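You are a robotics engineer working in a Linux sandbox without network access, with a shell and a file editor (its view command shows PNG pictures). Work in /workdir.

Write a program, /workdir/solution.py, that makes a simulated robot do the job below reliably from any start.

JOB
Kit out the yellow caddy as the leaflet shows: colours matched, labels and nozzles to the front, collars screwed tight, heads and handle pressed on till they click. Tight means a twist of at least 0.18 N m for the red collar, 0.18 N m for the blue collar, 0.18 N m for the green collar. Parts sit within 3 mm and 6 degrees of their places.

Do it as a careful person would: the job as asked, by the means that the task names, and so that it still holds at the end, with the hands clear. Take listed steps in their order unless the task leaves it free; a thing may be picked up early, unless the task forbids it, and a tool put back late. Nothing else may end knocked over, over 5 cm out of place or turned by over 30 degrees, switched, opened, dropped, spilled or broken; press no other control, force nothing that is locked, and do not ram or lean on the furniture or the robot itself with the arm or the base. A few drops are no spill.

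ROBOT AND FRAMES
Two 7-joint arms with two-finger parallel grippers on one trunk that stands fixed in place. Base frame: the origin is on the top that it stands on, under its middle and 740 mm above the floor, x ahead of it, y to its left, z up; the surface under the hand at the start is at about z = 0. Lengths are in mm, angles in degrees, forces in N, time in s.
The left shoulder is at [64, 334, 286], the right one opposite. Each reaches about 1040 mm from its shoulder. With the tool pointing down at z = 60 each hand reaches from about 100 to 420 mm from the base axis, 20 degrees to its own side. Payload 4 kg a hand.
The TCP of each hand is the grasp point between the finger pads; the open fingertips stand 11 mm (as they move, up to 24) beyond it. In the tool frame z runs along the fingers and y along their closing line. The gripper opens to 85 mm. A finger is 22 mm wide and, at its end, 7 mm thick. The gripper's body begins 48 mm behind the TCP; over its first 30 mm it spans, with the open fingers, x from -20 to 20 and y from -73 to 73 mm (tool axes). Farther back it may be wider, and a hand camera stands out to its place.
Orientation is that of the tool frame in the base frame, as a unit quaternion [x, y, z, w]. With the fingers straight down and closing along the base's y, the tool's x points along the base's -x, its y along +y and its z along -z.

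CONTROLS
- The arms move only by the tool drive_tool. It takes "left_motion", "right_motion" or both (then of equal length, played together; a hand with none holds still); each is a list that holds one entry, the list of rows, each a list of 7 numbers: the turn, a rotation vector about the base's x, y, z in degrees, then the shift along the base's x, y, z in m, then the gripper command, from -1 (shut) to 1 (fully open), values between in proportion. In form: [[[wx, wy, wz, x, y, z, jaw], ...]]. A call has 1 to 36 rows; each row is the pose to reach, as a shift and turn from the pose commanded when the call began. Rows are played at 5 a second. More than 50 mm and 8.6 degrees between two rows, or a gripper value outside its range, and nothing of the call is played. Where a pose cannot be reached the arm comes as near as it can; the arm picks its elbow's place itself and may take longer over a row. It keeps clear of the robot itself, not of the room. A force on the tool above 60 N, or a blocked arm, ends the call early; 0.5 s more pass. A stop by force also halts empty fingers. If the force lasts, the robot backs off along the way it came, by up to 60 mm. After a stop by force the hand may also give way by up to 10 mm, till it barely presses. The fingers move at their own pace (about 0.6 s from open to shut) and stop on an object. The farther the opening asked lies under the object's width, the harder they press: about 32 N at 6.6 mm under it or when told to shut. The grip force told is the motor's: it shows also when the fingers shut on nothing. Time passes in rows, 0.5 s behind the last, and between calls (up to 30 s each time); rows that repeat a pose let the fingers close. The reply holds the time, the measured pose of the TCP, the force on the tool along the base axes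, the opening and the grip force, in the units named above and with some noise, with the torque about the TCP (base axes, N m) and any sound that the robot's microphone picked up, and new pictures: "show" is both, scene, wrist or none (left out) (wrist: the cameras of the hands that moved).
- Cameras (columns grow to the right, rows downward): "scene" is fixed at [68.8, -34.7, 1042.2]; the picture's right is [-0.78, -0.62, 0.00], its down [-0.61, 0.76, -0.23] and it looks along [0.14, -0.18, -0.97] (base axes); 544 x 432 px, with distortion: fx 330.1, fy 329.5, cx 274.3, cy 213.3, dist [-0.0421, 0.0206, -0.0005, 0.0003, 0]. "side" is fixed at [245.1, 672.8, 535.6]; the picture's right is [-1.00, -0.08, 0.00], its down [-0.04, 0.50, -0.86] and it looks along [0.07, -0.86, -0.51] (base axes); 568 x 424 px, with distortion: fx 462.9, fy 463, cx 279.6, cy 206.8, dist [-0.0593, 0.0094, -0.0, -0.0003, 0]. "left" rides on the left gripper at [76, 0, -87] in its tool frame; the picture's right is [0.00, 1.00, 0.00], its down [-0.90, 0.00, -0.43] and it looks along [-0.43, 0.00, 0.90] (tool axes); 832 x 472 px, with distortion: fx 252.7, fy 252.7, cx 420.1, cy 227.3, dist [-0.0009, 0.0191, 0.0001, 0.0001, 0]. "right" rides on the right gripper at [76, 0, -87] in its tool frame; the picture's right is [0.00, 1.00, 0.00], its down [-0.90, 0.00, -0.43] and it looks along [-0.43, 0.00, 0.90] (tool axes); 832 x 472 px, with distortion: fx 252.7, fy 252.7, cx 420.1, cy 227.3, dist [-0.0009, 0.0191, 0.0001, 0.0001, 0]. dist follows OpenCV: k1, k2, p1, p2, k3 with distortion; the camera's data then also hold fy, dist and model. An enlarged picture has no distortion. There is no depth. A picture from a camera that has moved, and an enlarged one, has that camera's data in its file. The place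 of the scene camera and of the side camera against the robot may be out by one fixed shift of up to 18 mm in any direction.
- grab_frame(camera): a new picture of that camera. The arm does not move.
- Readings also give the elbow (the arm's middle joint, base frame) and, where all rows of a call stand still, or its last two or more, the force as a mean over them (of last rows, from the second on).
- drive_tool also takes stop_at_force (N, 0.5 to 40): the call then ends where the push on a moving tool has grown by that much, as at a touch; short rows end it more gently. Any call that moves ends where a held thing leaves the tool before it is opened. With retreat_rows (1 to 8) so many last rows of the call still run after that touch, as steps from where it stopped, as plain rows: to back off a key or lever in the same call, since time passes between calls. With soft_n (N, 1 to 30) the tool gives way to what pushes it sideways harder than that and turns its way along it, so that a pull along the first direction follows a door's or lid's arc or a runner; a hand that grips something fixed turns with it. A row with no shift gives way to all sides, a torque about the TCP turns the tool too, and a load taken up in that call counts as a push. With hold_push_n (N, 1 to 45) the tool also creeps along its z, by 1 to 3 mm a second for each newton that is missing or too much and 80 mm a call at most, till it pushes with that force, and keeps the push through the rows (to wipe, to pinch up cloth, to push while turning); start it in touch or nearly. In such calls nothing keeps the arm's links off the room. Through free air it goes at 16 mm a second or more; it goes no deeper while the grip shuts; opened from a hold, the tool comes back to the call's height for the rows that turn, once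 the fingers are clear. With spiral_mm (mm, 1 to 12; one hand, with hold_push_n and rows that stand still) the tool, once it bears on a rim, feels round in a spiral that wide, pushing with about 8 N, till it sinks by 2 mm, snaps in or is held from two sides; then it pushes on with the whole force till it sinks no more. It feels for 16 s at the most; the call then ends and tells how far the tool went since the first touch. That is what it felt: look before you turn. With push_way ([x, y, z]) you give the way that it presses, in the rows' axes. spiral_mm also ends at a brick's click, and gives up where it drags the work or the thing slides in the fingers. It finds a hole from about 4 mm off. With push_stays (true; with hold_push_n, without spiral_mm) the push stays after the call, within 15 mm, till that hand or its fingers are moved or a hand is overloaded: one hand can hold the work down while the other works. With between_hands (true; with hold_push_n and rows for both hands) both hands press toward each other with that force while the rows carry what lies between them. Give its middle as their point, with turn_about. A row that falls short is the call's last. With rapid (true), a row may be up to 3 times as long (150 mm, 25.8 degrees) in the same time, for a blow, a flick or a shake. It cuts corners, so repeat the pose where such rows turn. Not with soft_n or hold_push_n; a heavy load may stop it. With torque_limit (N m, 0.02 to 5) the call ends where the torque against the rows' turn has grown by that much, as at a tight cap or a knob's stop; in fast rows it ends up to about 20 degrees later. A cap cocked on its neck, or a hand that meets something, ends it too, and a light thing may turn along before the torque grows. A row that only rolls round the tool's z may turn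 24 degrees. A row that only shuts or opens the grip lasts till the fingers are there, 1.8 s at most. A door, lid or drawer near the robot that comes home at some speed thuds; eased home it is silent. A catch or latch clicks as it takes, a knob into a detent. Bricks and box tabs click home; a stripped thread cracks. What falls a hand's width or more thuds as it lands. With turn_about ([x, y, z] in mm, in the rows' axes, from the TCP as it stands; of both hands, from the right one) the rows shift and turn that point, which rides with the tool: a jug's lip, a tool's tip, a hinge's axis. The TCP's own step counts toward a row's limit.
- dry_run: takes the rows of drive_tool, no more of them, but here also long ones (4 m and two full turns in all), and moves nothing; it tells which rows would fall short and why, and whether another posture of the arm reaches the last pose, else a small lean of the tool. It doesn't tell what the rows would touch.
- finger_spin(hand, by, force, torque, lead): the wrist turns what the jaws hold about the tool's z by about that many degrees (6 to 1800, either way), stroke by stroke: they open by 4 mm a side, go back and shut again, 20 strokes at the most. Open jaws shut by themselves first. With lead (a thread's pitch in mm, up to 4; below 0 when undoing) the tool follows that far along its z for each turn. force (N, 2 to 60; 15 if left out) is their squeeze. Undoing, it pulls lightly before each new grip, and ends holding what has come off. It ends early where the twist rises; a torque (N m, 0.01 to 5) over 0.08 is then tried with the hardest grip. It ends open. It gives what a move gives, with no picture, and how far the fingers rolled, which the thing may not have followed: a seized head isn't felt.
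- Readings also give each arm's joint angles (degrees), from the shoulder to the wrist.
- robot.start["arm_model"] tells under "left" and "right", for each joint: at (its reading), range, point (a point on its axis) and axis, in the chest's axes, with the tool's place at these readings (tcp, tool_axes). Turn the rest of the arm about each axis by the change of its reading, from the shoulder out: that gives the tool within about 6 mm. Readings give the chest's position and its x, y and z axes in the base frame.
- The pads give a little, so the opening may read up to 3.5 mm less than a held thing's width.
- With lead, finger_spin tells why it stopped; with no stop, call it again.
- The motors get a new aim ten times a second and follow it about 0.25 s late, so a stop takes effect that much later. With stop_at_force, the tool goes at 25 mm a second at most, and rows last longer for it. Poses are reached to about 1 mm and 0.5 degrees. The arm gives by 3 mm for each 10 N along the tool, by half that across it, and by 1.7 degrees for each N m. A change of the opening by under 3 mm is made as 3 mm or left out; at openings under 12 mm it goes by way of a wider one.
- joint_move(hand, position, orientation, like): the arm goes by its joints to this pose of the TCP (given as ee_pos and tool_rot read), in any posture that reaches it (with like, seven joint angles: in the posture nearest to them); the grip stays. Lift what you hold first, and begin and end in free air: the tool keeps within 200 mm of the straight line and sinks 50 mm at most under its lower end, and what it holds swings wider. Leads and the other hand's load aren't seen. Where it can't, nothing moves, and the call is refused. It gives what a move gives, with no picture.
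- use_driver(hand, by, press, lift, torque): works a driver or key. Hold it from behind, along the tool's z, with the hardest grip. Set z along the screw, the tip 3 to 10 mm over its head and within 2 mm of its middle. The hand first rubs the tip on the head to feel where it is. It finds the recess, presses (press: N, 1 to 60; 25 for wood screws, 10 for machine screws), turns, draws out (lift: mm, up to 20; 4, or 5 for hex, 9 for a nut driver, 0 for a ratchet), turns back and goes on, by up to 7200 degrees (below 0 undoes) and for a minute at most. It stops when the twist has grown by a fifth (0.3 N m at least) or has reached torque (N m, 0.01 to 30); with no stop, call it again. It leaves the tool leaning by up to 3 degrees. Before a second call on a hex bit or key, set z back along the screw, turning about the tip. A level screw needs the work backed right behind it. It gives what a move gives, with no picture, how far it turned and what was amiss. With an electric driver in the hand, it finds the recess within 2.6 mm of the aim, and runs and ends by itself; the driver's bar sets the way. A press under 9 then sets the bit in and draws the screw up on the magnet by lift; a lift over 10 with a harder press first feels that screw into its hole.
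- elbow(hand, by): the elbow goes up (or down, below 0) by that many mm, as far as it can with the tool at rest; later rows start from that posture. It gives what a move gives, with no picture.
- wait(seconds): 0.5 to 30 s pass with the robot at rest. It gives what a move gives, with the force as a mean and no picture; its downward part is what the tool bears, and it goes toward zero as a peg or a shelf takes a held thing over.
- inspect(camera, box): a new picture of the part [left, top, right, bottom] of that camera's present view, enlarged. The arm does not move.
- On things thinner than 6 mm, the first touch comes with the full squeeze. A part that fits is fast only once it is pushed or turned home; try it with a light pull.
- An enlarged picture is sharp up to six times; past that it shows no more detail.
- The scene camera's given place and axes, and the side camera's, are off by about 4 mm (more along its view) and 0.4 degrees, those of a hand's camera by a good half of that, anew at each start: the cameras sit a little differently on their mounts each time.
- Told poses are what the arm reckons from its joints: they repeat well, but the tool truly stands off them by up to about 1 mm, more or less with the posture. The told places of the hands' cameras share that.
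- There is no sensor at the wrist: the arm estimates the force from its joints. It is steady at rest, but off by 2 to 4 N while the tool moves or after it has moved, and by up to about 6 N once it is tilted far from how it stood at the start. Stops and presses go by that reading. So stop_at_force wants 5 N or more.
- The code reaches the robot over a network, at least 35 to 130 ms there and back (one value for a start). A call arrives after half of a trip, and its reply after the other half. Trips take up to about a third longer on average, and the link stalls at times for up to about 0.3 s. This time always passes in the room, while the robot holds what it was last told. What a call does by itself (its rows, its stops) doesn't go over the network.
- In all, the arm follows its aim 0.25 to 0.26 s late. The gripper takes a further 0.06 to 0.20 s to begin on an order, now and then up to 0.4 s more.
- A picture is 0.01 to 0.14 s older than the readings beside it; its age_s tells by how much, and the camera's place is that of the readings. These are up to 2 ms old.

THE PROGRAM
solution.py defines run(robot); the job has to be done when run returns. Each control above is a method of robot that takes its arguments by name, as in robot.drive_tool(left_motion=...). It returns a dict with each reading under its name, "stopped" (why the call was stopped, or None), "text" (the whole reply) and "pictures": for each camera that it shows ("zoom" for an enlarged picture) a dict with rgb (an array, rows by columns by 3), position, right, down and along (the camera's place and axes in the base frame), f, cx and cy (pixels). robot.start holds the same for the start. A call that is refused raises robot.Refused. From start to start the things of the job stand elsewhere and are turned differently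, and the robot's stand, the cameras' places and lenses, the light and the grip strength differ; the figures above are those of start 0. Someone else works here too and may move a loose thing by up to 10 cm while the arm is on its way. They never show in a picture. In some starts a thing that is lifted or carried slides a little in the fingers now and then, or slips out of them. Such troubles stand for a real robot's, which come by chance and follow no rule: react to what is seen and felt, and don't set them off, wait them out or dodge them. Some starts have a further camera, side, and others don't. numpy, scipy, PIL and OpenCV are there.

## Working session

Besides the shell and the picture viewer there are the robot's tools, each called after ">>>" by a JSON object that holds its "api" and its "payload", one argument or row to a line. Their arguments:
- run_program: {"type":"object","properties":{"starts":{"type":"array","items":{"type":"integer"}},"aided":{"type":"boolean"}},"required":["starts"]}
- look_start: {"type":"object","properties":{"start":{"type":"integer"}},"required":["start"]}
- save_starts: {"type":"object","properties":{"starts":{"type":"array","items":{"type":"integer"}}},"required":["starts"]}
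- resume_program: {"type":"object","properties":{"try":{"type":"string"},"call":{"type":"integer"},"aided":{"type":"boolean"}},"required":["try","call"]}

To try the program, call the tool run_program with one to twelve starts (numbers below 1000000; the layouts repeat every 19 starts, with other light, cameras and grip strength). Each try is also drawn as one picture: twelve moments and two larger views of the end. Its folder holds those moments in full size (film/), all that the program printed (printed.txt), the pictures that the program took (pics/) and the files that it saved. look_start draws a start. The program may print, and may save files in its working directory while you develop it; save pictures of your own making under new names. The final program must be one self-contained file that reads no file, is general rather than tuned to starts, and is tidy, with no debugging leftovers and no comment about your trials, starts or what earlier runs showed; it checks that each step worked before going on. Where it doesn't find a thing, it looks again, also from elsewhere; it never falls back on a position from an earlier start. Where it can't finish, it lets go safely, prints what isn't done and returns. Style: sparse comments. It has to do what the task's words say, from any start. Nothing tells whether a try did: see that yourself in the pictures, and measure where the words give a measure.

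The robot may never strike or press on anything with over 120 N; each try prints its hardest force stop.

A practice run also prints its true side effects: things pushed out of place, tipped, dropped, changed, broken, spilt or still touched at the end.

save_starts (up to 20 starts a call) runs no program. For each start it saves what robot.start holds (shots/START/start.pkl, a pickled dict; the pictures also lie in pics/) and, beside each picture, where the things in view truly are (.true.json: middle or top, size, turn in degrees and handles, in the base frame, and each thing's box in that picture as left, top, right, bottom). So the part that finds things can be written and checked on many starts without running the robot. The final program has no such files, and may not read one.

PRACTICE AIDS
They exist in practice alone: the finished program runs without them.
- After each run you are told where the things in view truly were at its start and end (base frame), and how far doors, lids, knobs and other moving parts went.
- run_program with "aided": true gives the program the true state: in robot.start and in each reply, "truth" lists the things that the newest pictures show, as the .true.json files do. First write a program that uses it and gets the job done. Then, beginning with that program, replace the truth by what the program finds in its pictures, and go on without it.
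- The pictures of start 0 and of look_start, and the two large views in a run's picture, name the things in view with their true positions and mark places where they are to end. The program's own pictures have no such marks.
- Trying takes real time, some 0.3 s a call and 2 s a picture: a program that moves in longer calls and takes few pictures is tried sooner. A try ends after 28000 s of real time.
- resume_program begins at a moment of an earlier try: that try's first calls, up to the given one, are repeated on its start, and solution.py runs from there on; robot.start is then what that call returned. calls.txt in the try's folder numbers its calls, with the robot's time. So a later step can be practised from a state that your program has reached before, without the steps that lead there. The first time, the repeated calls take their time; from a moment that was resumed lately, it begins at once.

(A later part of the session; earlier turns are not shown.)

```bash
cd /workdir; cat src/40_hand.py src/45_plan.py
```

```text
# ---------------------------------------------------------------- the hands

class Hand:
    def __init__(self, robot, side):
        self.robot, self.side = robot, side
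        chest = shift(*robot.start["chest position"])
        self.linkage = Linkage(robot.start["arm_model"][side], chest)
        self.held = self.hold = None
        self.snags = []
        self.read(robot.start)
        self.jaw = min(self.width, WIDEST)
        self.picture = robot.start["pictures"].get(side) or robot.grab_frame(camera=side)["pictures"][side]
        self.lens = inverse(self.pose) @ camera_pose(self.picture)
        self.mount, self.cast = np.eye(4), colour_cast(self.picture["rgb"])
        self.home = pointing_down(370, self.linkage.shoulder[1], 420, 0, -10)
        self.perch = pointing_down(460, self.linkage.shoulder[1], 865, 0, 90)

    @property
    def parked(self):
        return gap(self.pose, self.perch)[0] < 100

    def read(self, reply):
        self.pose = shift(*reply[f"{self.side}_ee_pos"])
        self.pose[:3, :3] = Rotation.from_quat(reply[f"{self.side}_tool_rot"]).as_matrix()
        self.width, self.joints, self.elbow = (np.array(reply[f"{self.side}_{name}"]) for name in ("width", "joint angles", "elbow"))
        if self.held and (self.width < 5 or "left the tool" in (reply["stopped"] or "")):
            thing, self.held = self.held, None
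            thing.lose(self.pose[:3, 3])
            raise Trouble(f"the {thing.name} slipped out")
        if self.held:
            self.held.pose = self.pose @ self.hold
        return reply

    def play(self, poses, start=None, **options):
        steps = [difference(self.pose if start is None else start, pose) for pose in poses]
        rows = [[*step[3:].tolist(), *(step[:3] / 1000).tolist(), float(2 * self.jaw / WIDEST - 1)] for step in steps]
        return self.read(self.robot.drive_tool(**{f"{self.side}_motion": [rows]}, **options))

    def follow(self, poses):
        """Goes through poses in free air, keeping the elbow up. Where it falls short, it goes some way back."""
        trail, poses = [self.pose], np.array(poses)
        # An elbow that may stick out to the side is checked more often.
        shares = 1 + 2 * (self.sticks_out(self.linkage.elbows(self.linkage.joints(poses))) > -40)
        for part in np.split(poses, 1 + np.nonzero(np.diff(np.cumsum(shares) // 10))[0]):
            stopped = self.play(part, trail[-1])["stopped"]
            trail += list(part)
            if stopped or max(gap(self.pose, trail[-1])) > 8:
                self.snags.append(self.pose)
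                reached = np.argmin([sum(gap(self.pose, pose)) for pose in trail])
                self.play(along([self.pose, *trail[reached::-1][:10]], 25)[:36])
                self.raise_elbow()
                raise Trouble(f"the {self.side} hand fell short" + (f" ({stopped})" if stopped else ""))
            self.raise_elbow()

    def sticks_out(self, elbow):
        return (elbow - self.linkage.shoulder)[..., 1] * np.sign(self.linkage.shoulder[1])

    def raise_elbow(self):
        wanted = self.linkage.joints(self.pose[None])
        elbow = self.linkage.elbows(wanted)[0]
        sag = np.linalg.norm(elbow - self.elbow)
        most = 20 if self.sticks_out(self.elbow) > max(self.sticks_out(elbow), 0) else 55
        # Raised across the point over the shoulder, the elbow would wind the arm up.
        if sag > (most if wanted[0, 1] * np.sign(self.joints[1]) > 5 else 150):
            self.read(self.robot.elbow(hand=self.side, by=float(min(sag, 400))))

    def settle(self, goal, within=0.5):
        for _ in range(2):
            distance, angle = gap(self.pose, goal)
            if distance < within and angle < 0.6 * within:
                break
            self.play(line(self.pose, goal, 10))

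    def feel(self, goal, force, pace=5.0):
        """Goes slowly toward goal. Tells whether it touched something."""
        return bool(self.play(line(self.pose, goal, max(pace, gap(self.pose, goal)[0] / 35)), stop_at_force=force)["stopped"])

    def push(self):
        """Presses down harder and harder, at last with a wiggle, then eases off. Tells whether something clicked."""
        def clicks(force, sway=0.0):
            poses = [shift(sway * np.sin(a), sway * np.sin(2 * a)) @ self.pose for a in np.linspace(0, 2 * np.pi, 9)]
            text = self.play(poses, hold_push_n=force, push_way=[0, 0, -1])["text"]
            return "snap" in text or "click" in text

        clicked = clicks(25) or clicks(35) or clicks(45) or clicks(45, 1.5)
        return clicks(4) or clicked

    def twirl(self, angle, torque):
        """Turns the cap between the open jaws, with the wrist in the middle of its range. Gives why it stopped."""
        roll = -self.joints[6] * self.linkage.axes[6] @ self.linkage.tool[:3, 2] - np.copysign(65, angle)
        self.follow([self.pose @ turn(EZ, part) for part in np.linspace(0, roll, int(abs(roll) / 8) + 2)[1:]])
        reply = self.read(self.robot.finger_spin(hand=self.side, by=angle, force=20, torque=torque, lead=np.copysign(4, angle)))
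        self.jaw = self.width
        return reply["stopped"] or ""

    def swing(self, goal):
        self.read(self.robot.joint_move(
            hand=self.side, position=goal[:3, 3].tolist(), like=self.linkage.joints(goal[None])[0].tolist(),
            orientation=Rotation.from_matrix(goal[:3, :3]).as_quat().tolist()))

    def grip(self, width):
        self.jaw = min(width, WIDEST)
        if abs(self.jaw - self.width) > 2:
            self.play([self.pose])

    def enlarge(self, left, top, width):
        height, full = self.picture["rgb"].shape[:2]
        size = np.round(np.array([full, height]) * np.clip(width / full, 1 / 6, 1))
        corner = np.clip(np.round([left, top]), 0, [full, height] - size)
        box = np.r_[corner, corner + size].astype(int).tolist()
        picture = self.robot.inspect(camera=self.side, box=box)["pictures"]["zoom"]
        return View(picture, camera_pose(picture) @ inverse(self.lens), self.width, self.mount, self.cast)

    def snap(self, point, radius):
        """A picture of what lies within radius of a point."""
        x, y, z = apply(inverse(self.pose @ self.lens), point)
        scale = self.picture["f"] / max(z, 50)
        return self.enlarge(self.picture["cx"] + scale * (x - 1.76 * radius), self.picture["cy"] + scale * (y - radius),
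                            scale * 3.52 * radius)

    def panorama(self):
        full = self.picture["rgb"].shape[1]
        return [self.enlarge(left * full, top * full, 0.53 * full) for left, top in ((0, 0), (0.47, 0), (0.235, 0.24))]


# ---------------------------------------------------------------- planning

HOVER, SKY = 70.0, 320.0
SIGHT = np.linspace(20 * EZ, LENS[:3, 3] - HOVER * EZ, 20)[4:]


def tightness(clearance, margin):
    return 30 * ramp(clearance, margin, 0) ** 2 + (clearance < 1) * (NEVER - 100 * np.minimum(clearance, 1))


@functools.cache
def grasps(kind):
    """The ways to take a part: tool poses in its frame, its widths there, the openings to come with, costs."""
    found = []
    for point, axis, width, depths, cost in kind.grips:
        square = np.eye(4)
        down = -EZ if abs(axis[2]) < 0.5 else EX
        square[:3, :3] = np.c_[np.cross(axis, down), axis, down]
        for rank, depth in enumerate(depths):
            poses = np.array([shift(*point) @ turn(axis, tilt) @ square @ turn(EZ, side) @ shift(z=depth - fingertip(width))
                              for tilt in np.arange(0, 360, 7.5) for side in (0, 180)[:1 if kind.round else 2]])
            for spare, extra in ((16, 0), (8, 25)):
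                opening = min(width + spare, WIDEST)
                balls = np.vstack([gripper_balls(width)[24:], *(gripper_balls(opening) - [0, 0, z, 0] for z in (0, 12, 25, 40))])
                clearance = (distances(apply_each(poses, balls[:, :3]), kind.solids) - balls[:, 3]).min(1)
                found += [(pose, width, opening, cost + extra + 12 * rank + tightness(room, 3.5))
                          for pose, room in zip(poses, clearance) if room >= 1]
    return tuple(map(np.array, zip(*found)))


def fastens(kind, local):
    """Whether a part can be screwed or pressed home in these grasps."""
    most_tilt, most_off = {COLLAR: (3, 1.8), HEAD: (25, 99), HANDLE: (25, 99)}.get(kind, (180, np.inf))
    return (lean(-local[..., :3, 2]) <= most_tilt) & (np.linalg.norm(local[..., :2, 3], axis=-1) <= most_off)


def likenesses(kind, pose):
    """The poses that put a part in the same place, as far as the job is concerned."""
    if kind.round and lean(pose[:3, 2]) > 2:
        pose = pose @ turn(EZ, heading(pose[2]) + 90)
    count = 1 if kind is BOTTLE else kind.turns
    return np.array([pose @ turn(EZ, 360 * k / count) for k in range(count)])


def leeway(kind):
    """How a part may lie off its seat when it is let go, with costs: a loose fit slides in by itself."""
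    loose = [(shift(z=rise + 20) @ turn(EX, tilt) @ shift(z=-20), 60 + 2 * rise) for rise in (3, 12) for tilt in (-3.5, 3.5)]
    return [(np.eye(4), 0), *(loose if kind is PUMICE else ())]


def cheapest_path(costs, jumps):
    """One column for each row of costs, where going from one column to the next costs as in jumps."""
    totals = list(itertools.accumulate(costs, lambda total, row: row + (total + jumps).min(1)))
    path = [totals.pop().argmin()]
    while totals:
        path.insert(0, (totals.pop() + jumps[path[0]]).argmin())


class Bench:
    """Finds room for the hands among the known things."""

    def __init__(self, hands, things):
        self.hands, self.things, self.caddy = hands, things, things[0]
        self.ground = np.array([hand.linkage.shoulder[:2] + corner for hand in hands for corner in ((-150, -70), (-150, 70))])
        self.sides = np.array([hand.pose[1, 3] + side for hand in hands for side in (-75, 75)])
        self.fence = np.array([[0.0, 0.0, 0.0]])

    def others(self, *things):
        return [thing for thing in self.things if thing.pose is not None and thing not in things]

    def widen(self):
        """The ground among the job's things is known to be free; what lies beyond is kept at a distance."""
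        self.ground = np.vstack([self.ground, *(thing.hull[:, :2] for thing in self.others())])
        self.fence = ConvexHull(self.ground).equations

    def beyond(self, points):
        return np.max([a * points[..., 0] + b * points[..., 1] + c for a, b, c in self.fence.tolist()], axis=0)

    def odds(self, thing, pose):
        """How likely a part is to be at a pose: on known ground, held up on all sides and stuck in nothing."""
        if not (thing.kind.grips and self.fence.any()) or self.caddy.pose is None:
            return 1.0
        guess, others = thing.moved(pose), self.others(thing)
        odds = 0.8 ** sum(np.linalg.norm(guess.middle - place) < 25 for place in thing.mirages)
        homes = np.array([*self.holders(thing), self.caddy.pose @ thing.seat])
        if not tilted(guess, 8) and (np.abs(homes - pose)[:, :3, 3] < [15, 15, 22]).all(1).any():
            return odds
        hull = guess.hull
        gaps = np.array([hull[:, 2], *(other.distances(hull, bool(other.kind.grips)) for other in others)])
        spread = (hull - hull.mean(0))[gaps.min(0) < 9] @ unit(ring(1, 1, 1, 0, 3)).T
        held_up = spread.max(0, initial=-np.inf).min() > -20 and (thing.kind.stands or tilted(guess, 8))
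        # The caddy's pockets are hollow.
        gaps[1, hull[:, 2] > FLOOR] = 0
        return odds * (1 if held_up and gaps.min() > -6.5 else 0.6) * (1 - 0.3 * ramp(self.beyond(guess.middle), 10, 90))

    def crowding(self, poses, balls, margin, skip=()):
        """The cost of these balls' nearness to the table, the things and the unknown, at each pose."""
        points, radii = apply_each(poses, balls[:, :3]).astype(np.float32), balls[:, 3].astype(np.float32)
        (x, y, z), reach = np.moveaxis(points, -1, 0).copy(), radii + margin
        cost = tightness((z - radii).min(1), margin)
        for thing in self.others(*skip):
            corners = apply(thing.pose, thing.kind.mesh.corners).astype(np.float32)
            (left, front, _), (right, back, top) = corners.min(0), corners.max(0)
            near = (z < top + reach) & (x > left - reach) & (x < right + reach) & (y > front - reach) & (y < back + reach)
            if near.any():
                away = np.full_like(z, np.inf)
                away[near] = thing.distances(points[near], tilted(thing, 10))
                cost += tightness((away - radii).min(1), margin)
        beyond = self.beyond(points)
        sunk = (np.minimum(1.6 * beyond, 270) + 1.6 * radii - z) * (beyond > 0)
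        return cost + (np.maximum(sunk.max(1), 0) / 8) ** 2

    def awkwardness(self, hand, poses, wariness=15):
        """The cost of the arm's strain and of its nearness to the trunk, the parked arm and the bench's ends."""
        other, joints = self.hands[hand is self.hands[0]], hand.linkage.joints(poses)
        parts = [(np.eye(4), [(0, 0, 0, 135, 68, 68, 68), (-25, 0, 0, 900, 60, 50, 40),
                              *((*each.linkage.shoulder[:2], 0, 335, 48, 48, 48) for each in self.hands)]),
                 (shift(*other.linkage.shoulder) @ turn(EY, -22), [(0, 0, -45, 480, 62, 68, 62), (300, 0, 370, 900, 330, 75, 20)])]
        balls, elbows = gripper_balls(WIDEST)[24:], hand.linkage.elbows(joints)[:, None]
        points = apply_each(poses, balls[:, :3])
        points = np.hstack([points, elbows + np.array([[0], [0.33], [0.67]]) * (points[:, -1:] - elbows)])
        radii = np.r_[balls[:, 3], 65, 42, 42]
        cost = hand.linkage.strain(joints) + 10 * ramp(np.abs(poses[:, 1, 3] - hand.linkage.shoulder[1]), 450, 700)
        for pose, solids in parts:
            cost += tightness((distances(apply(inverse(pose), points), solids) - radii).min(1), 30)
        for snag in hand.snags:
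            cost += 400 * ramp(np.linalg.norm((poses - snag) * [80, 80, 300, 1], axis=(1, 2)), 160, 30)
        sides = np.r_[self.sides, self.ground[:, 1], hand.home[1, 3] + [-60, 60]]
        low, high = (-130, sides.min()), (max(self.ground[:, 0].max(), 420) + 150, sides.max())
        beyond = np.maximum(low - points[..., :2], points[..., :2] - high).max(-1) + radii
        # An upper arm that stands upright or leans back may stray to any side.
        stray = 12 * (8 - joints[:, 1]) - np.abs([low[1], high[1]] - hand.linkage.shoulder[1]).min()
        cost += wariness * ramp(joints[:, 1], 10, 0) + (np.maximum(stray, 0) / 6) ** 2
        return cost + (np.maximum(beyond.max(1) - 10, 0) / 2) ** 2

    def tool_costs(self, hand, thing, pose, local, openings):
        """The costs and the tool poses of some grasps of a thing, for each likeness of its pose."""
        tools = likenesses(thing.kind, pose)[:, None] @ local
        tilt = lean(-tools[..., :3, 2])
        cost = (tilt / 8) ** 2 + tilt / 3 + 400 * tools[..., 2, 1] ** 2
        cost += NEVER * ((tilt > 80) | (np.abs(tools[..., 2, 1]) > 0.36))
        lift = shift(z=max(190 - apply(pose, thing.kind.hull)[:, 2].min(), 50))
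        for above, back in ((np.eye(4), 0), (lift, 0), (np.eye(4), HOVER)):
            live = cost < NEVER
            if live.any():
                poses = above @ tools[live] @ shift(z=-back)
                cost[live] += self.awkwardness(hand, poses, 1.5) + np.abs(hand.linkage.joints(poses) - hand.joints)[:, 6] / 90
        for opening in np.unique(openings):
            balls = np.vstack([gripper_balls(opening), gripper_balls(opening - 8)[:24], gripper_balls(opening) - [0, 0, 30, 0],
                               gripper_balls(WIDEST) - [0, 0, HOVER, 0]])
            live = (cost < NEVER) & (openings == opening)
            if live.any():
                cost[live] += self.crowding(tools[live], balls, 7, [thing]) + 60 * self.screened(thing, tools[live], 7)
        return cost, tools

    def grasp_costs(self, hand, thing, pose, skew=0):
        local, _, openings, _ = grasps(thing.kind)
        cost, tools = self.tool_costs(hand, thing, pose, local @ shift(z=10) @ turn(EX, skew) @ shift(z=-10), openings)
        best = cost.argmin(0), np.arange(len(local))
        return cost[best], tools[best]

    def screened(self, thing, tools, margin=0):
        """Whether something stands between a grasp and the camera that hovers over it."""
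        return self.crowding(tools, np.c_[SIGHT, np.full(len(SIGHT), margin)], 1, [thing]) >= NEVER

    def picks(self, hand, thing):
        """The cost and the tool pose of each grasp of a thing where it lies; a little askew if it is cramped."""
        cost, tools = self.grasp_costs(hand, thing, thing.pose)
        for skew in (-6, 6, -11, 11) if cost.min() > 200 else ():
            other, skewed = self.grasp_costs(hand, thing, thing.pose, skew=skew)
            other += 150 + 10 * abs(skew)
            cost, tools = np.minimum(cost, other), np.where((other < cost)[:, None, None], skewed, tools)
        for user, tool in thing.tried:
            unlike = np.abs(tools - tool)[:, :3].max(1)
            cost += (user is hand) * (unlike[:, 3] < 40) * (30 + 60 * (unlike[:, :3].max(1) < 0.15))
        return cost, tools

    def puts(self, hand, thing, goal):
        return np.min([self.grasp_costs(hand, thing, goal @ off)[0] + extra for off, extra in leeway(thing.kind)], axis=0)

    def landing(self, hand, goal):
        """The cost of putting what the hand holds at goal, and the pose against goal that suits best."""
        options = []
        for off, extra in leeway(hand.held.kind):
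            cost, tools = self.tool_costs(hand, hand.held, goal @ off, inverse(hand.hold)[None], np.minimum([hand.width + 8], WIDEST))
            options.append((cost.min() + extra, inverse(goal) @ tools[cost.argmin(), 0] @ hand.hold))
        return min(options, key=lambda option: option[0])

    def carriage(self, thing, goal, hand, number, tool):
        """The cost of the way to goal with a thing in one of its grasps."""
        trial = copy.copy(self)
        trial.hands = [copy.copy(each) for each in self.hands]
        hand, (local, width, _, _) = trial.hands[self.hands.index(hand)], (column[number] for column in grasps(thing.kind))
        hand.held, hand.hold, hand.width, hand.pose = thing, inverse(local), width, shift(z=MOUTH[thing.kind] + 20) @ tool
        hand.joints = hand.linkage.joints(hand.pose[None])[0]
        return trial.route(hand, shift(z=MOUTH[thing.kind] + 33) @ goal @ trial.landing(hand, goal)[1] @ local)[0]

    def transfer(self, thing, goal, direct):
        """The best hand, grasp and tool pose to bring a thing to goal, or to a stop from which it can get there."""
        local, _, _, base = grasps(thing.kind)
        picks = {hand: self.picks(hand, thing) for hand in self.hands}
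        unfit = ~fastens(thing.kind, local) * (200 if thing.aboard else 15)
        ends = {hand: self.puts(hand, thing, goal) + unfit for hand in self.hands}

        def best(puts, extra, stop):
            costs = {hand: base + picks[hand][0] + puts[hand] + extra + 8 * hand.parked for hand in self.hands}
            return [(cost.min(), hand, cost.argmin(), picks[hand][1][cost.argmin()], stop) for hand, cost in costs.items()]

        def carried(plans):
            return [(cost + self.carriage(thing, goal if stop is None else stop, *grasp), *grasp, stop)
                    for cost, *grasp, stop in sorted(plans, key=lambda plan: plan[0])[:4] if cost < NEVER]

        plans = carried(best(ends, 0 if direct else NEVER, None))
        if all(plan[0] > 500 for plan in plans):
            stops = list(self.stops(thing))
            costs = np.array([[self.grasp_costs(hand, thing, stop)[0] for hand in self.hands] for stop in stops])
            onward = np.array(list(ends.values()))
            used = np.array([sum(max(gap(stop, earlier)) < 25 for earlier in (thing.pose, *thing.stops)) for stop in stops])
            for _ in range(3):
                remainders = 200 * used + np.minimum(80 + (base + costs + onward).min((1, 2)), NEVER / 2)
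                onward = np.minimum(onward, (costs + remainders[:, None, None]).min(0))
            plans += carried([plan for stop, cost, remainder in zip(stops, costs, remainders)
                              for plan in best(dict(zip(self.hands, cost)), remainder, stop)])
        cost, *plan = min(plans, key=lambda plan: plan[0], default=[NEVER])
        if cost >= NEVER:
            raise Trouble(f"there is no room to take the {thing.name}")
        return plan

    def holders(self, thing):
        others = self.others(thing)
        poses = [rack.pose @ shift(*place, RACK_TOP) @ thing.kind.rests[0]
                 for rack in others if rack.kind is RACK for place in HOLDERS.get(thing.kind, ())]
        return [pose for pose in poses if all(gap(pose, other.pose)[0] > 15 for other in others)]

    def spots(self, thing, count=5):
        """The freest places on the table."""
        spots = np.array([(x, y, 0.0) for x in range(140, 460, 20) for y in range(-500, 501, 20)])
        room = 25 - self.beyond(spots)
        for other in self.others(thing):
            room = np.minimum(room, other.distances(spots) - 30 * (other.kind is CADDY))
        for base in (np.zeros(3), *(hand.linkage.shoulder for hand in self.hands)):
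            room = np.minimum(room, np.linalg.norm((spots - base)[:, :2], axis=1) - 110)
        for _ in range(count):
            spot = spots[room.argmax()]
            room[np.linalg.norm(spots - spot, axis=1) < 100] = -np.inf
            yield spot

    def stops(self, thing):
        """Poses in which a thing could be set down, on the tray or on the table."""
        yield from self.holders(thing)
        for spot, rest in itertools.product(self.spots(thing), thing.kind.rests[not thing.kind.stands:]):
            for yaw in range(0, 360, 360 if thing.kind.round and abs(rest[2, 2]) > 0.99 else 30):
                pose = upright(*spot, yaw) @ shift(*-apply(rest, thing.kind.mesh.middle)[:2]) @ rest
                if all(other.distances(thing.moved(pose).hull).min() > 12 for other in self.others(thing)):
                    yield pose

    def route(self, hand, goal):
        """The cost and the poses of the best way across from above the hand to above goal."""
        start, balls, part = hand.pose, gripper_balls(hand.width), np.linspace(0, 1, 25)
        if hand.held:
            hull = apply(hand.hold, hand.held.kind.hull)
            balls = np.vstack([balls, np.c_[hull, np.full(len(hull), 3)]])
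        (tip, yaw), (last_tip, last_yaw) = tipping(start), tipping(goal)
        centre = hand.linkage.shoulder[:2] @ [1, 1j]
        a, b = (pose[:2, 3] @ [1, 1j] - centre for pose in (start, goal))
        straight = a + part * (b - a)
        tracks = centre + np.array([straight, straight + 0.3 * abs(b - a) * np.sin(np.pi * part), a * (b / a) ** part])
        rises = np.array([shift(z=z) for z in range(-80, 300, 20)])
        jumps = ((rises[:, None, 2, 3] - rises[:, 2, 3]) / 20) ** 4
        detours, routes = np.maximum(rises[:, 2, 3] / 50, -rises[:, 2, 3] / 4), [(np.inf, None)]
        if self.awkwardness(hand, goal[None])[0] > NEVER + 500:
            return routes[0]
        for twist, track in itertools.product(wrap(last_yaw - yaw) + np.array([0, -360, 360]), tracks):
            poses = np.array([shift(at.real, at.imag, z) @ turn(tip + t * (last_tip - tip)) @ pointing_down(0, 0, 0, yaw + t * twist)
                              for t, at, z in zip(part, track, np.linspace(start[2, 3], goal[2, 3], len(part)))])
            rolls = np.unwrap(np.r_[hand.joints[6], hand.linkage.joints(poses)[:, 6]], period=360)
            if np.abs(rolls).max() <= max(178, abs(rolls[1]) + 2):
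                grid = (rises @ poses[:, None]).reshape(-1, 4, 4)
                lowest = (apply_each(grid, balls[:, :3])[..., 2] - balls[:, 3]).min(1)
                costs = (self.awkwardness(hand, grid) + 3 * self.crowding(grid, balls, 40, [hand.held])
                         + min(abs(b - a) / 20, 8) * ramp(lowest, 180, 0))
                chosen = cheapest_path(costs.reshape(len(part), -1) + detours, jumps) + len(rises) * np.arange(len(part))
                # A tight spot at either end has to be put up with.
                tight = costs[chosen] >= NEVER
                ends = np.logical_and.accumulate(tight) | np.logical_and.accumulate(tight[::-1])[::-1]
                cost = np.linalg.norm(costs[chosen][~ends], 4) + 150 * ends.sum() ** 2
                routes.append((cost + abs(twist) / 20 + np.abs(np.diff(track)).sum() / 100, grid[chosen]))
        return min(routes, key=lambda route: route[0])

    def vantage(self, hand, hover):
        """A pose on the way to hover from which the hand sees more."""
        poses = np.array([raised(hover, 280), hover @ shift(z=-130), raised(hover, 200), hover])
        cost = self.awkwardness(hand, poses) + self.crowding(poses, gripper_balls(WIDEST), 15)
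        return poses[np.argmin(cost + [lean(-hover[:3, 2]), 35, 60, 150])]

    def viewpoint(self, point, bearing):
        """A hand and a pose from which it sees a point from about that side."""
        tries = list(itertools.product(((200, SKY, 0), (140, SKY - 70, 15), (140, SKY, 20)),
                                       (0, -25, 25, -50, 50, -90, 90), (0, -70, 70, -100, 100), (0, -15, 15)))
        poses = np.array([upright(*point[:2], 0, bearing + aside) @ pointing_down(away, 0, height, yaw, tilt) @ shift(-LENS[0, 3])
                          for (away, height, _), aside, yaw, tilt in tries])
        cost = np.array([extra + (aside / 8) ** 2 + abs(tilt) for (_, _, extra), aside, _, tilt in tries])
        cost += self.crowding(poses, gripper_balls(WIDEST), 40)
        costs = np.array([cost + self.awkwardness(hand, poses) + NEVER * bool(hand.held)
                          + np.abs(hand.linkage.joints(poses) - hand.joints)[:, 6] / 15
                          + np.linalg.norm(poses[:, :3, 3] - hand.pose[:3, 3], axis=1) / 40 for hand in self.hands])
        which, best = np.unravel_index(costs.argmin(), costs.shape)
        if costs[which, best] > 400:
            raise Trouble("no hand can look there")
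        return self.hands[which], poses[best]
```

```bash
cd /workdir; cat src/55_job.py
```

```text
# ---------------------------------------------------------------- the job

STEPS = (BOTTLE,), (TUBE,), (COLLAR,), (HEAD,), (BRUSH, PUMICE), (HANDLE,)
TWIST = 0.4
# Offsets to try in three rounds. Most lie along the jaws' faces, where a part's place in them is least sure.
PROBES = ([(0, 0)], [(0, 0), (-2.2, 0), (2.2, 0), (0, -2), (0, 2)],
          [(-4.4, 0), (4.4, 0), (-2.6, -2.2), (2.6, -2.2), (-2.6, 2.2), (2.6, 2.2), (-6.6, 0), (6.6, 0)])
IN_HAND, SLIPPED = np.array([[0.2, 0.5, 0.2, 2, 0.7, 2], [0.3, 0.5, 1.5, 2, 4, 2]])
IN_SEAT = np.array([0.4, 0.4, 4, 0.3, 0.3, 6])


class Job(Lookout):

    def __init__(self, robot):
        super().__init__(robot)
        self.origin = self.first_hold = None

    def approach(self, hand, thing, tool):
        """Brings the hand over a grasp and measures the thing anew. Tells whether all is still as planned."""
        planned, hover, views = thing.pose, tool @ shift(z=-HOVER), []
        screened = self.bench.screened(thing, tool[None])[0]
        if screened and not (thing.sightings or self.make_sure(thing, [])):
            return False
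        if gap(hand.pose, hover)[0] > 80:
            self.travel(hand, self.bench.vantage(hand, hover))
            hand.grip(WIDEST)
            views.append(hand.snap(thing.middle, 200))
            if self.glance(hand, views):
                return False
        self.travel(hand, hover)
        hand.grip(WIDEST)
        if not screened:
            close = [hand.snap(apply(tool, 25 * EZ), 50 + min(thing.kind.mesh.radius, 80) / 2)]
            if tilted(thing, 1) and not thing.aboard:
                self.confirm(thing, thing.sightings + views + close, FREE / 3)
            if not (self.inspect if thing.aboard else self.confirm)(thing, close):
                thing.tried.append((hand, tool))
                thing.lose()
                return False
        return max(gap(planned, thing.pose)) < 5

    def take(self, thing, direct):
        """Grasps a thing, unless it turns out to be in order. Gives the hand and the next stop, if not the seat."""
        for _ in range(5):
            self.find(thing)
            self.find_label(thing)
            hand, number, tool, stop = self.bench.transfer(thing, self.goal(thing), direct)
            local, width, opening, _ = (column[number] for column in grasps(thing.kind))
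            planned = thing.pose
            as_planned = self.approach(hand, thing, tool)
            if self.in_order(thing):
                return None, None
            if not as_planned:
                continue
            tool = thing.pose @ inverse(planned) @ tool
            thing.tried.append((hand, tool))
            thing.sightings = []
            hand.grip(opening)
            hand.settle(tool @ shift(z=-HOVER), 1.5)
            if not hand.feel(tool, 12) and gap(hand.pose, tool)[0] < 4:
                hand.settle(tool, 1)
                hand.grip(0)
                if abs(hand.width - width) < 2.5 + width / 20:
                    # The jaws square the part up, so only errors along their faces remain.
                    error = difference(np.eye(4), inverse(hand.pose) @ tool) * [1, 0, 1, 0, 1, 0]
                    hand.held, hand.hold = thing, nudged(np.eye(4), error) @ inverse(local)
                    self.origin = thing.pose = hand.pose @ hand.hold
                    self.first_hold = hand.hold
                    return hand, stop
                hand.grip(opening)
            self.back_off(hand)
        raise Trouble(f"the {thing.name} could not be taken")

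    @staticmethod
    def back_off(hand):
        hand.follow(line(hand.pose, hand.pose @ shift(z=-HOVER), 12))

    def let_go(self, hand):
        hand.held = None
        hand.grip(hand.width + 12)
        self.back_off(hand)

    @staticmethod
    def lift(hand):
        hand.held.aboard = False
        hand.follow(line(hand.pose, shift(z=MOUTH[hand.held.kind] + 20) @ hand.pose, 12))

    def check_hold(self, hand, view, *twins):
        """Sees how the thing lies in the fingers now: it may have slid down or swung about the closing line."""
        view = copy.copy(view)
        view.twins = twins
        thing, pads, taken = hand.held, view.tool @ shift(z=10), view.tool @ self.first_hold
        ups = unit(np.array([EZ, taken[:3, :3] @ self.origin[2, :3]]) @ pads[:3, :3] * [1, 0, 1])

        def tried(slide, tilt, play):
            guess = thing.moved(pads @ shift(*slide) @ turn(EY, tilt) @ inverse(pads) @ taken)
            match = fitted(guess, [view], [], play, pads, (2, 1.2, 0.7, 0.4))
            change = difference(np.eye(4), inverse(pads) @ match.pose @ inverse(taken) @ pads)
            odds = 1 if play is IN_HAND else 0.87 - (change[4] / 60) ** 2 - max((ups @ change[:3]).min(), 0) / 15
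            return odds * support(match, [view], [], ways=pads[:3, ::2].T), match

        slides = [-length * up for up in ups[:1 + (ups[0] @ ups[1] < 0.9)] for length in (0, 4, 8, 12, 17)]
        slips = [tried(slide, tilt, SLIPPED) for slide in slides for tilt in (0, -4, 4, -9, 9, -16, 16, -26, 26)]
        score, match = first([tried(slides[0], 0, IN_HAND), *slips], 1)[0]
        if score > 0.8 * SURE:
            hand.hold, thing.pose = inverse(view.tool) @ match.pose, match.pose

    def line_up(self, hand, place, height):
        """Brings the held thing over its seat, or over another place. Gives the thing's pose there."""
        thing, sure = hand.held, place is not None
        for _ in range(4):
            goal = self.goal(thing) if place is None else place
            cost, spin = self.bench.landing(hand, goal)
            if cost >= NEVER + 300 and place is None:
                raise Trouble(f"the {thing.name} lies badly in the fingers")
            over, size = shift(z=height) @ goal @ spin @ inverse(hand.hold), 45 + thing.kind.mesh.radius / 5
            self.travel(hand, shift(z=5) @ over @ shift(4, 4))
            twin = hand.snap(apply(hand.pose, (size - 20) * EZ), size)
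            hand.settle(over, 1.5)
            views = [hand.snap(apply(hand.pose, (size - 20) * EZ), size)]
            self.check_hold(hand, views[0], twin)
            if place is None:
                views.append(hand.snap(goal[:3, 3] * [1, 1, 0.5], 130))
                sure |= self.confirm(self.caddy, views)
                goal = self.goal(thing)
                if thing.base is not self.caddy and self.confirm(thing.base, views, SLIDING / 10):
                    goal[:2, 3], sure = thing.base.pose[:2, 3], True
            if not sure:
                self.find(self.caddy, again=True)
                sure = True
            elif max(gap(hand.pose, shift(z=height) @ goal @ spin @ inverse(hand.hold))) < 5:
                return goal @ spin
        raise Trouble(f"the {thing.name} could not be lined up")

    def lower(self, hand, place=None):
        """Lowers the held thing till it rests on its seat, or at another place."""
        thing = hand.held
        mouth = MOUTH[thing.kind] * (place is None or place[2, 2] > 0.9)
        loose = LOOSE.get(thing.kind, 0) * (place is None)
        inside = INSIDE[thing.kind] if place is None else 15
        for attempt, offsets in enumerate(PROBES[:3 if place is None else 2]):
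            goal = self.line_up(hand, place, mouth + 28 + 10 * attempt)
            tool = goal @ inverse(hand.hold)
            for offset in offsets:
                aim = shift(*turn(EZ, tipping(tool)[1])[:2, :2] @ offset) @ tool
                hand.settle(shift(z=mouth + 8) @ aim)
                hand.feel(shift(z=loose - 7) @ aim, 7, 2.5 if thing.kind is HEAD else 5)
                if hand.pose[2, 3] < tool[2, 3] + inside:
                    hand.hold = inverse(aim) @ goal
                    return self.note(thing, shift(z=loose) @ goal)
                hand.play([shift(z=5) @ hand.pose])
            hand.follow(line(hand.pose, raised(hand.pose, tool[2, 3] + mouth + 28), 10))
        raise Trouble(f"the {thing.name} does not go in")

    def screw(self, hand):
        collar, hand.held = hand.held, None
        hand.grip(hand.width + 16)
        if collar.fast:
            # It went tight above its seat: back it off so that the thread takes anew.
            hand.twirl(-400, 1.5 * TWIST)
        stopped = next(filter(None, (hand.twirl(300, TWIST) for _ in range(5))), "")
        collar.pose, collar.fast = self.goal(collar), "torque asked" in stopped
        self.back_off(hand)

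    def press(self, hand):
        """Presses a part home as it is held, and where that is not enough, with the shut fingertips."""
        thing = hand.held
        thing.fast = hand.push() or thing.fast
        self.let_go(hand)
        if not thing.fast and lean(-hand.pose[:3, 2]) < 25:
            hand.grip(0)
            top = apply(self.goal(thing), thing.kind.mesh.high * EZ)
            tool = shift(*top - apply(hand.pose, fingertip(0) * EZ)) @ hand.pose
            hand.settle(shift(z=30) @ tool, 1)
            hand.feel(shift(z=-4) @ tool, 7)
            thing.fast = hand.push() or hand.pose[2, 3] < tool[2, 3] + 2
            self.back_off(hand)

    def in_order(self, thing):
        if not (thing.aboard and thing.fast):
            return False
        off = inverse(self.goal(thing)) @ thing.pose
        yaw = 0 if thing.kind.round else wrap(heading(off[:, 0]), 360 / len(likenesses(thing.kind, off)))
        return np.hypot(*off[:2, 3]) < 3 and off[2, 3] < 2.8 and np.hypot(yaw, lean(off[:3, 2])) < 5

    def inspect(self, thing, views):
        """Measures how a part sits in the caddy. Tells whether it is seen there."""
        others, goal = self.bench.others(thing), self.goal(thing)
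        yaw = heading((inverse(goal) @ thing.pose)[:, 0])
        guesses = [thing.moved(goal @ upright(0, 0, z, yaw)) for z in sorted({0, 5, LOOSE.get(thing.kind, 0)})]
        matches = [fitted(guess, views, others, IN_SEAT, goal, (2.5, 1.5, 0.8, 0.5)) for guess in guesses]
        score, match = first([(support(match, views, others) - 0.01 * k, match) for k, match in enumerate(matches)], 1)[0]
        if score >= FAINT:
            self.note(thing, match.pose, views)
        return score >= FAINT

    def fit(self, hand, stop):
        """Brings the held part to its seat and makes it fast if the grasp suits, or sets it down at a stop."""
        thing = hand.held
        if thing.aboard and thing.kind in LOOSE and stop is None:
            goal = shift(z=thing.pose[2, 3] - self.goal(thing)[2, 3]) @ self.goal(thing)
            goal = min(likenesses(thing.kind, goal), key=lambda pose: gap(pose, thing.pose)[1])
            hand.settle(goal @ inverse(hand.hold), 1.5)
        else:
            self.lift(hand)
            self.lower(hand, stop)
            thing.stops.append(thing.pose)
        if not (thing.aboard and fastens(thing.kind, inverse(hand.hold))):
            return self.let_go(hand)
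        {COLLAR: self.screw, HEAD: self.press, HANDLE: self.press}.get(thing.kind, self.let_go)(hand)
        hand.grip(WIDEST)
        views = [hand.snap(apply(hand.pose, (HOVER + 30) * EZ), radius) for radius in (60, 130)]
        self.confirm(self.caddy, views)
        if not self.inspect(thing, views):
            thing.lose()

    def install(self, thing):
        """Puts a part in order and checks it, or gets it one grasp nearer to that."""
        self.find(thing)
        self.find_label(thing)
        hand, stop = (None, None) if self.in_order(thing) else self.take(thing, True)
        if hand:
            self.fit(hand, stop)
            self.find_label(thing)
        thing.done = self.in_order(thing)

    def make_room(self, thing):
        """Sets a thing aside where the finished sprayers would leave no room to take it."""
        self.find(thing)
        later = copy.copy(self.bench)
        later.things = [self.caddy, self.rack, *(part.moved(self.goal(part)) for part in self.of(BOTTLE, HEAD))]
        if min(later.grasp_costs(hand, thing, thing.pose)[0].min() for hand in self.hands) > 100:
            hand, stop = self.take(thing, False)
            if hand:
                self.fit(hand, stop)

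    def review(self, things):
        """Looks at the caddy from its front and checks some of its parts once more."""
        front = heading(-self.caddy.pose[:, 1])
        views = [view for aside in (25, -25) for view in self.look(self.caddy.middle + 70 * EZ, front + aside, 170)]
        if self.confirm(self.caddy, views):
            for thing in things:
                if self.inspect(thing, views):
                    thing.done = self.in_order(thing)
                else:
                    thing.lose()

    def put_down(self, hand):
        """Sets the held thing where it can rest; failing that, lowers it to the table just as it hangs."""
        thing = hand.held
        places = [(self.bench.landing(hand, place)[0], place) for place in (self.origin, *self.bench.stops(thing))]
        for spot, yaw in itertools.product(self.bench.spots(thing), range(0, 360, 90)):
            pose = pointing_down(*spot, yaw) @ hand.hold
            pose[2, 3] -= apply(pose, thing.kind.hull)[:, 2].min()
            places.append((NEVER / 2 + self.bench.landing(hand, pose)[0], pose))
        places.sort(key=lambda pair: pair[0])
        for cost, place in places[:2] + [pair for pair in places if pair[0] >= NEVER / 2][:3]:
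            if not hand.held or self.attempt(self.lower, hand, place):
                break
        if hand.held:
            self.let_go(hand)
            thing.lose()

    def recover(self):
        for hand in self.hands:
            if hand.held:
                self.attempt(self.let_go if hand.held.aboard else self.put_down, hand)

    def step(self, things):
        """Installs the parts of one step of the leaflet, the handiest first. Tells whether all are done."""
        tries = dict.fromkeys(things, 0)

        def rank(thing):
            if tilted(thing):
                return tries[thing], np.inf
            cost = min((grasps(thing.kind)[3] + self.bench.picks(hand, thing)[0]).min() for hand in self.hands)
            return tries[thing], cost + np.linalg.norm(thing.middle - self.caddy.middle) / 10

        while pending := [thing for thing in things if not thing.done and tries[thing] < 10]:
            thing = min(pending, key=rank)
            tries[thing] += 1
            if not self.attempt(self.find, thing):
                tries[thing] += 3
            elif not self.attempt(self.install, thing):
                self.recover()
                if thing.pose is not None and not thing.aboard and tries[thing] % 2:
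                    thing.lose()
        return all(thing.done for thing in things)

    def work(self):
        self.survey()
        for kinds in STEPS:
            if TUBE in kinds:
                for thing in self.of(BRUSH, PUMICE):
                    if not self.attempt(self.make_room, thing):
                        self.recover()
            things = self.of(*kinds)
            if self.step(things) and kinds[0] in (BOTTLE, HEAD, HANDLE):
                self.attempt(self.review, things)
                self.step(things)
            if not all(thing.done for thing in things):
                return


def run(robot):
    job = Job(robot)
    try:
        job.attempt(job.work)
    finally:
        job.recover()
        for hand in job.hands:
            job.attempt(job.park, hand)
    left = [thing.name for thing in job.parts if not thing.done]
    print("Not done: " + ", ".join(left) if left else "The caddy is kitted out.")
```

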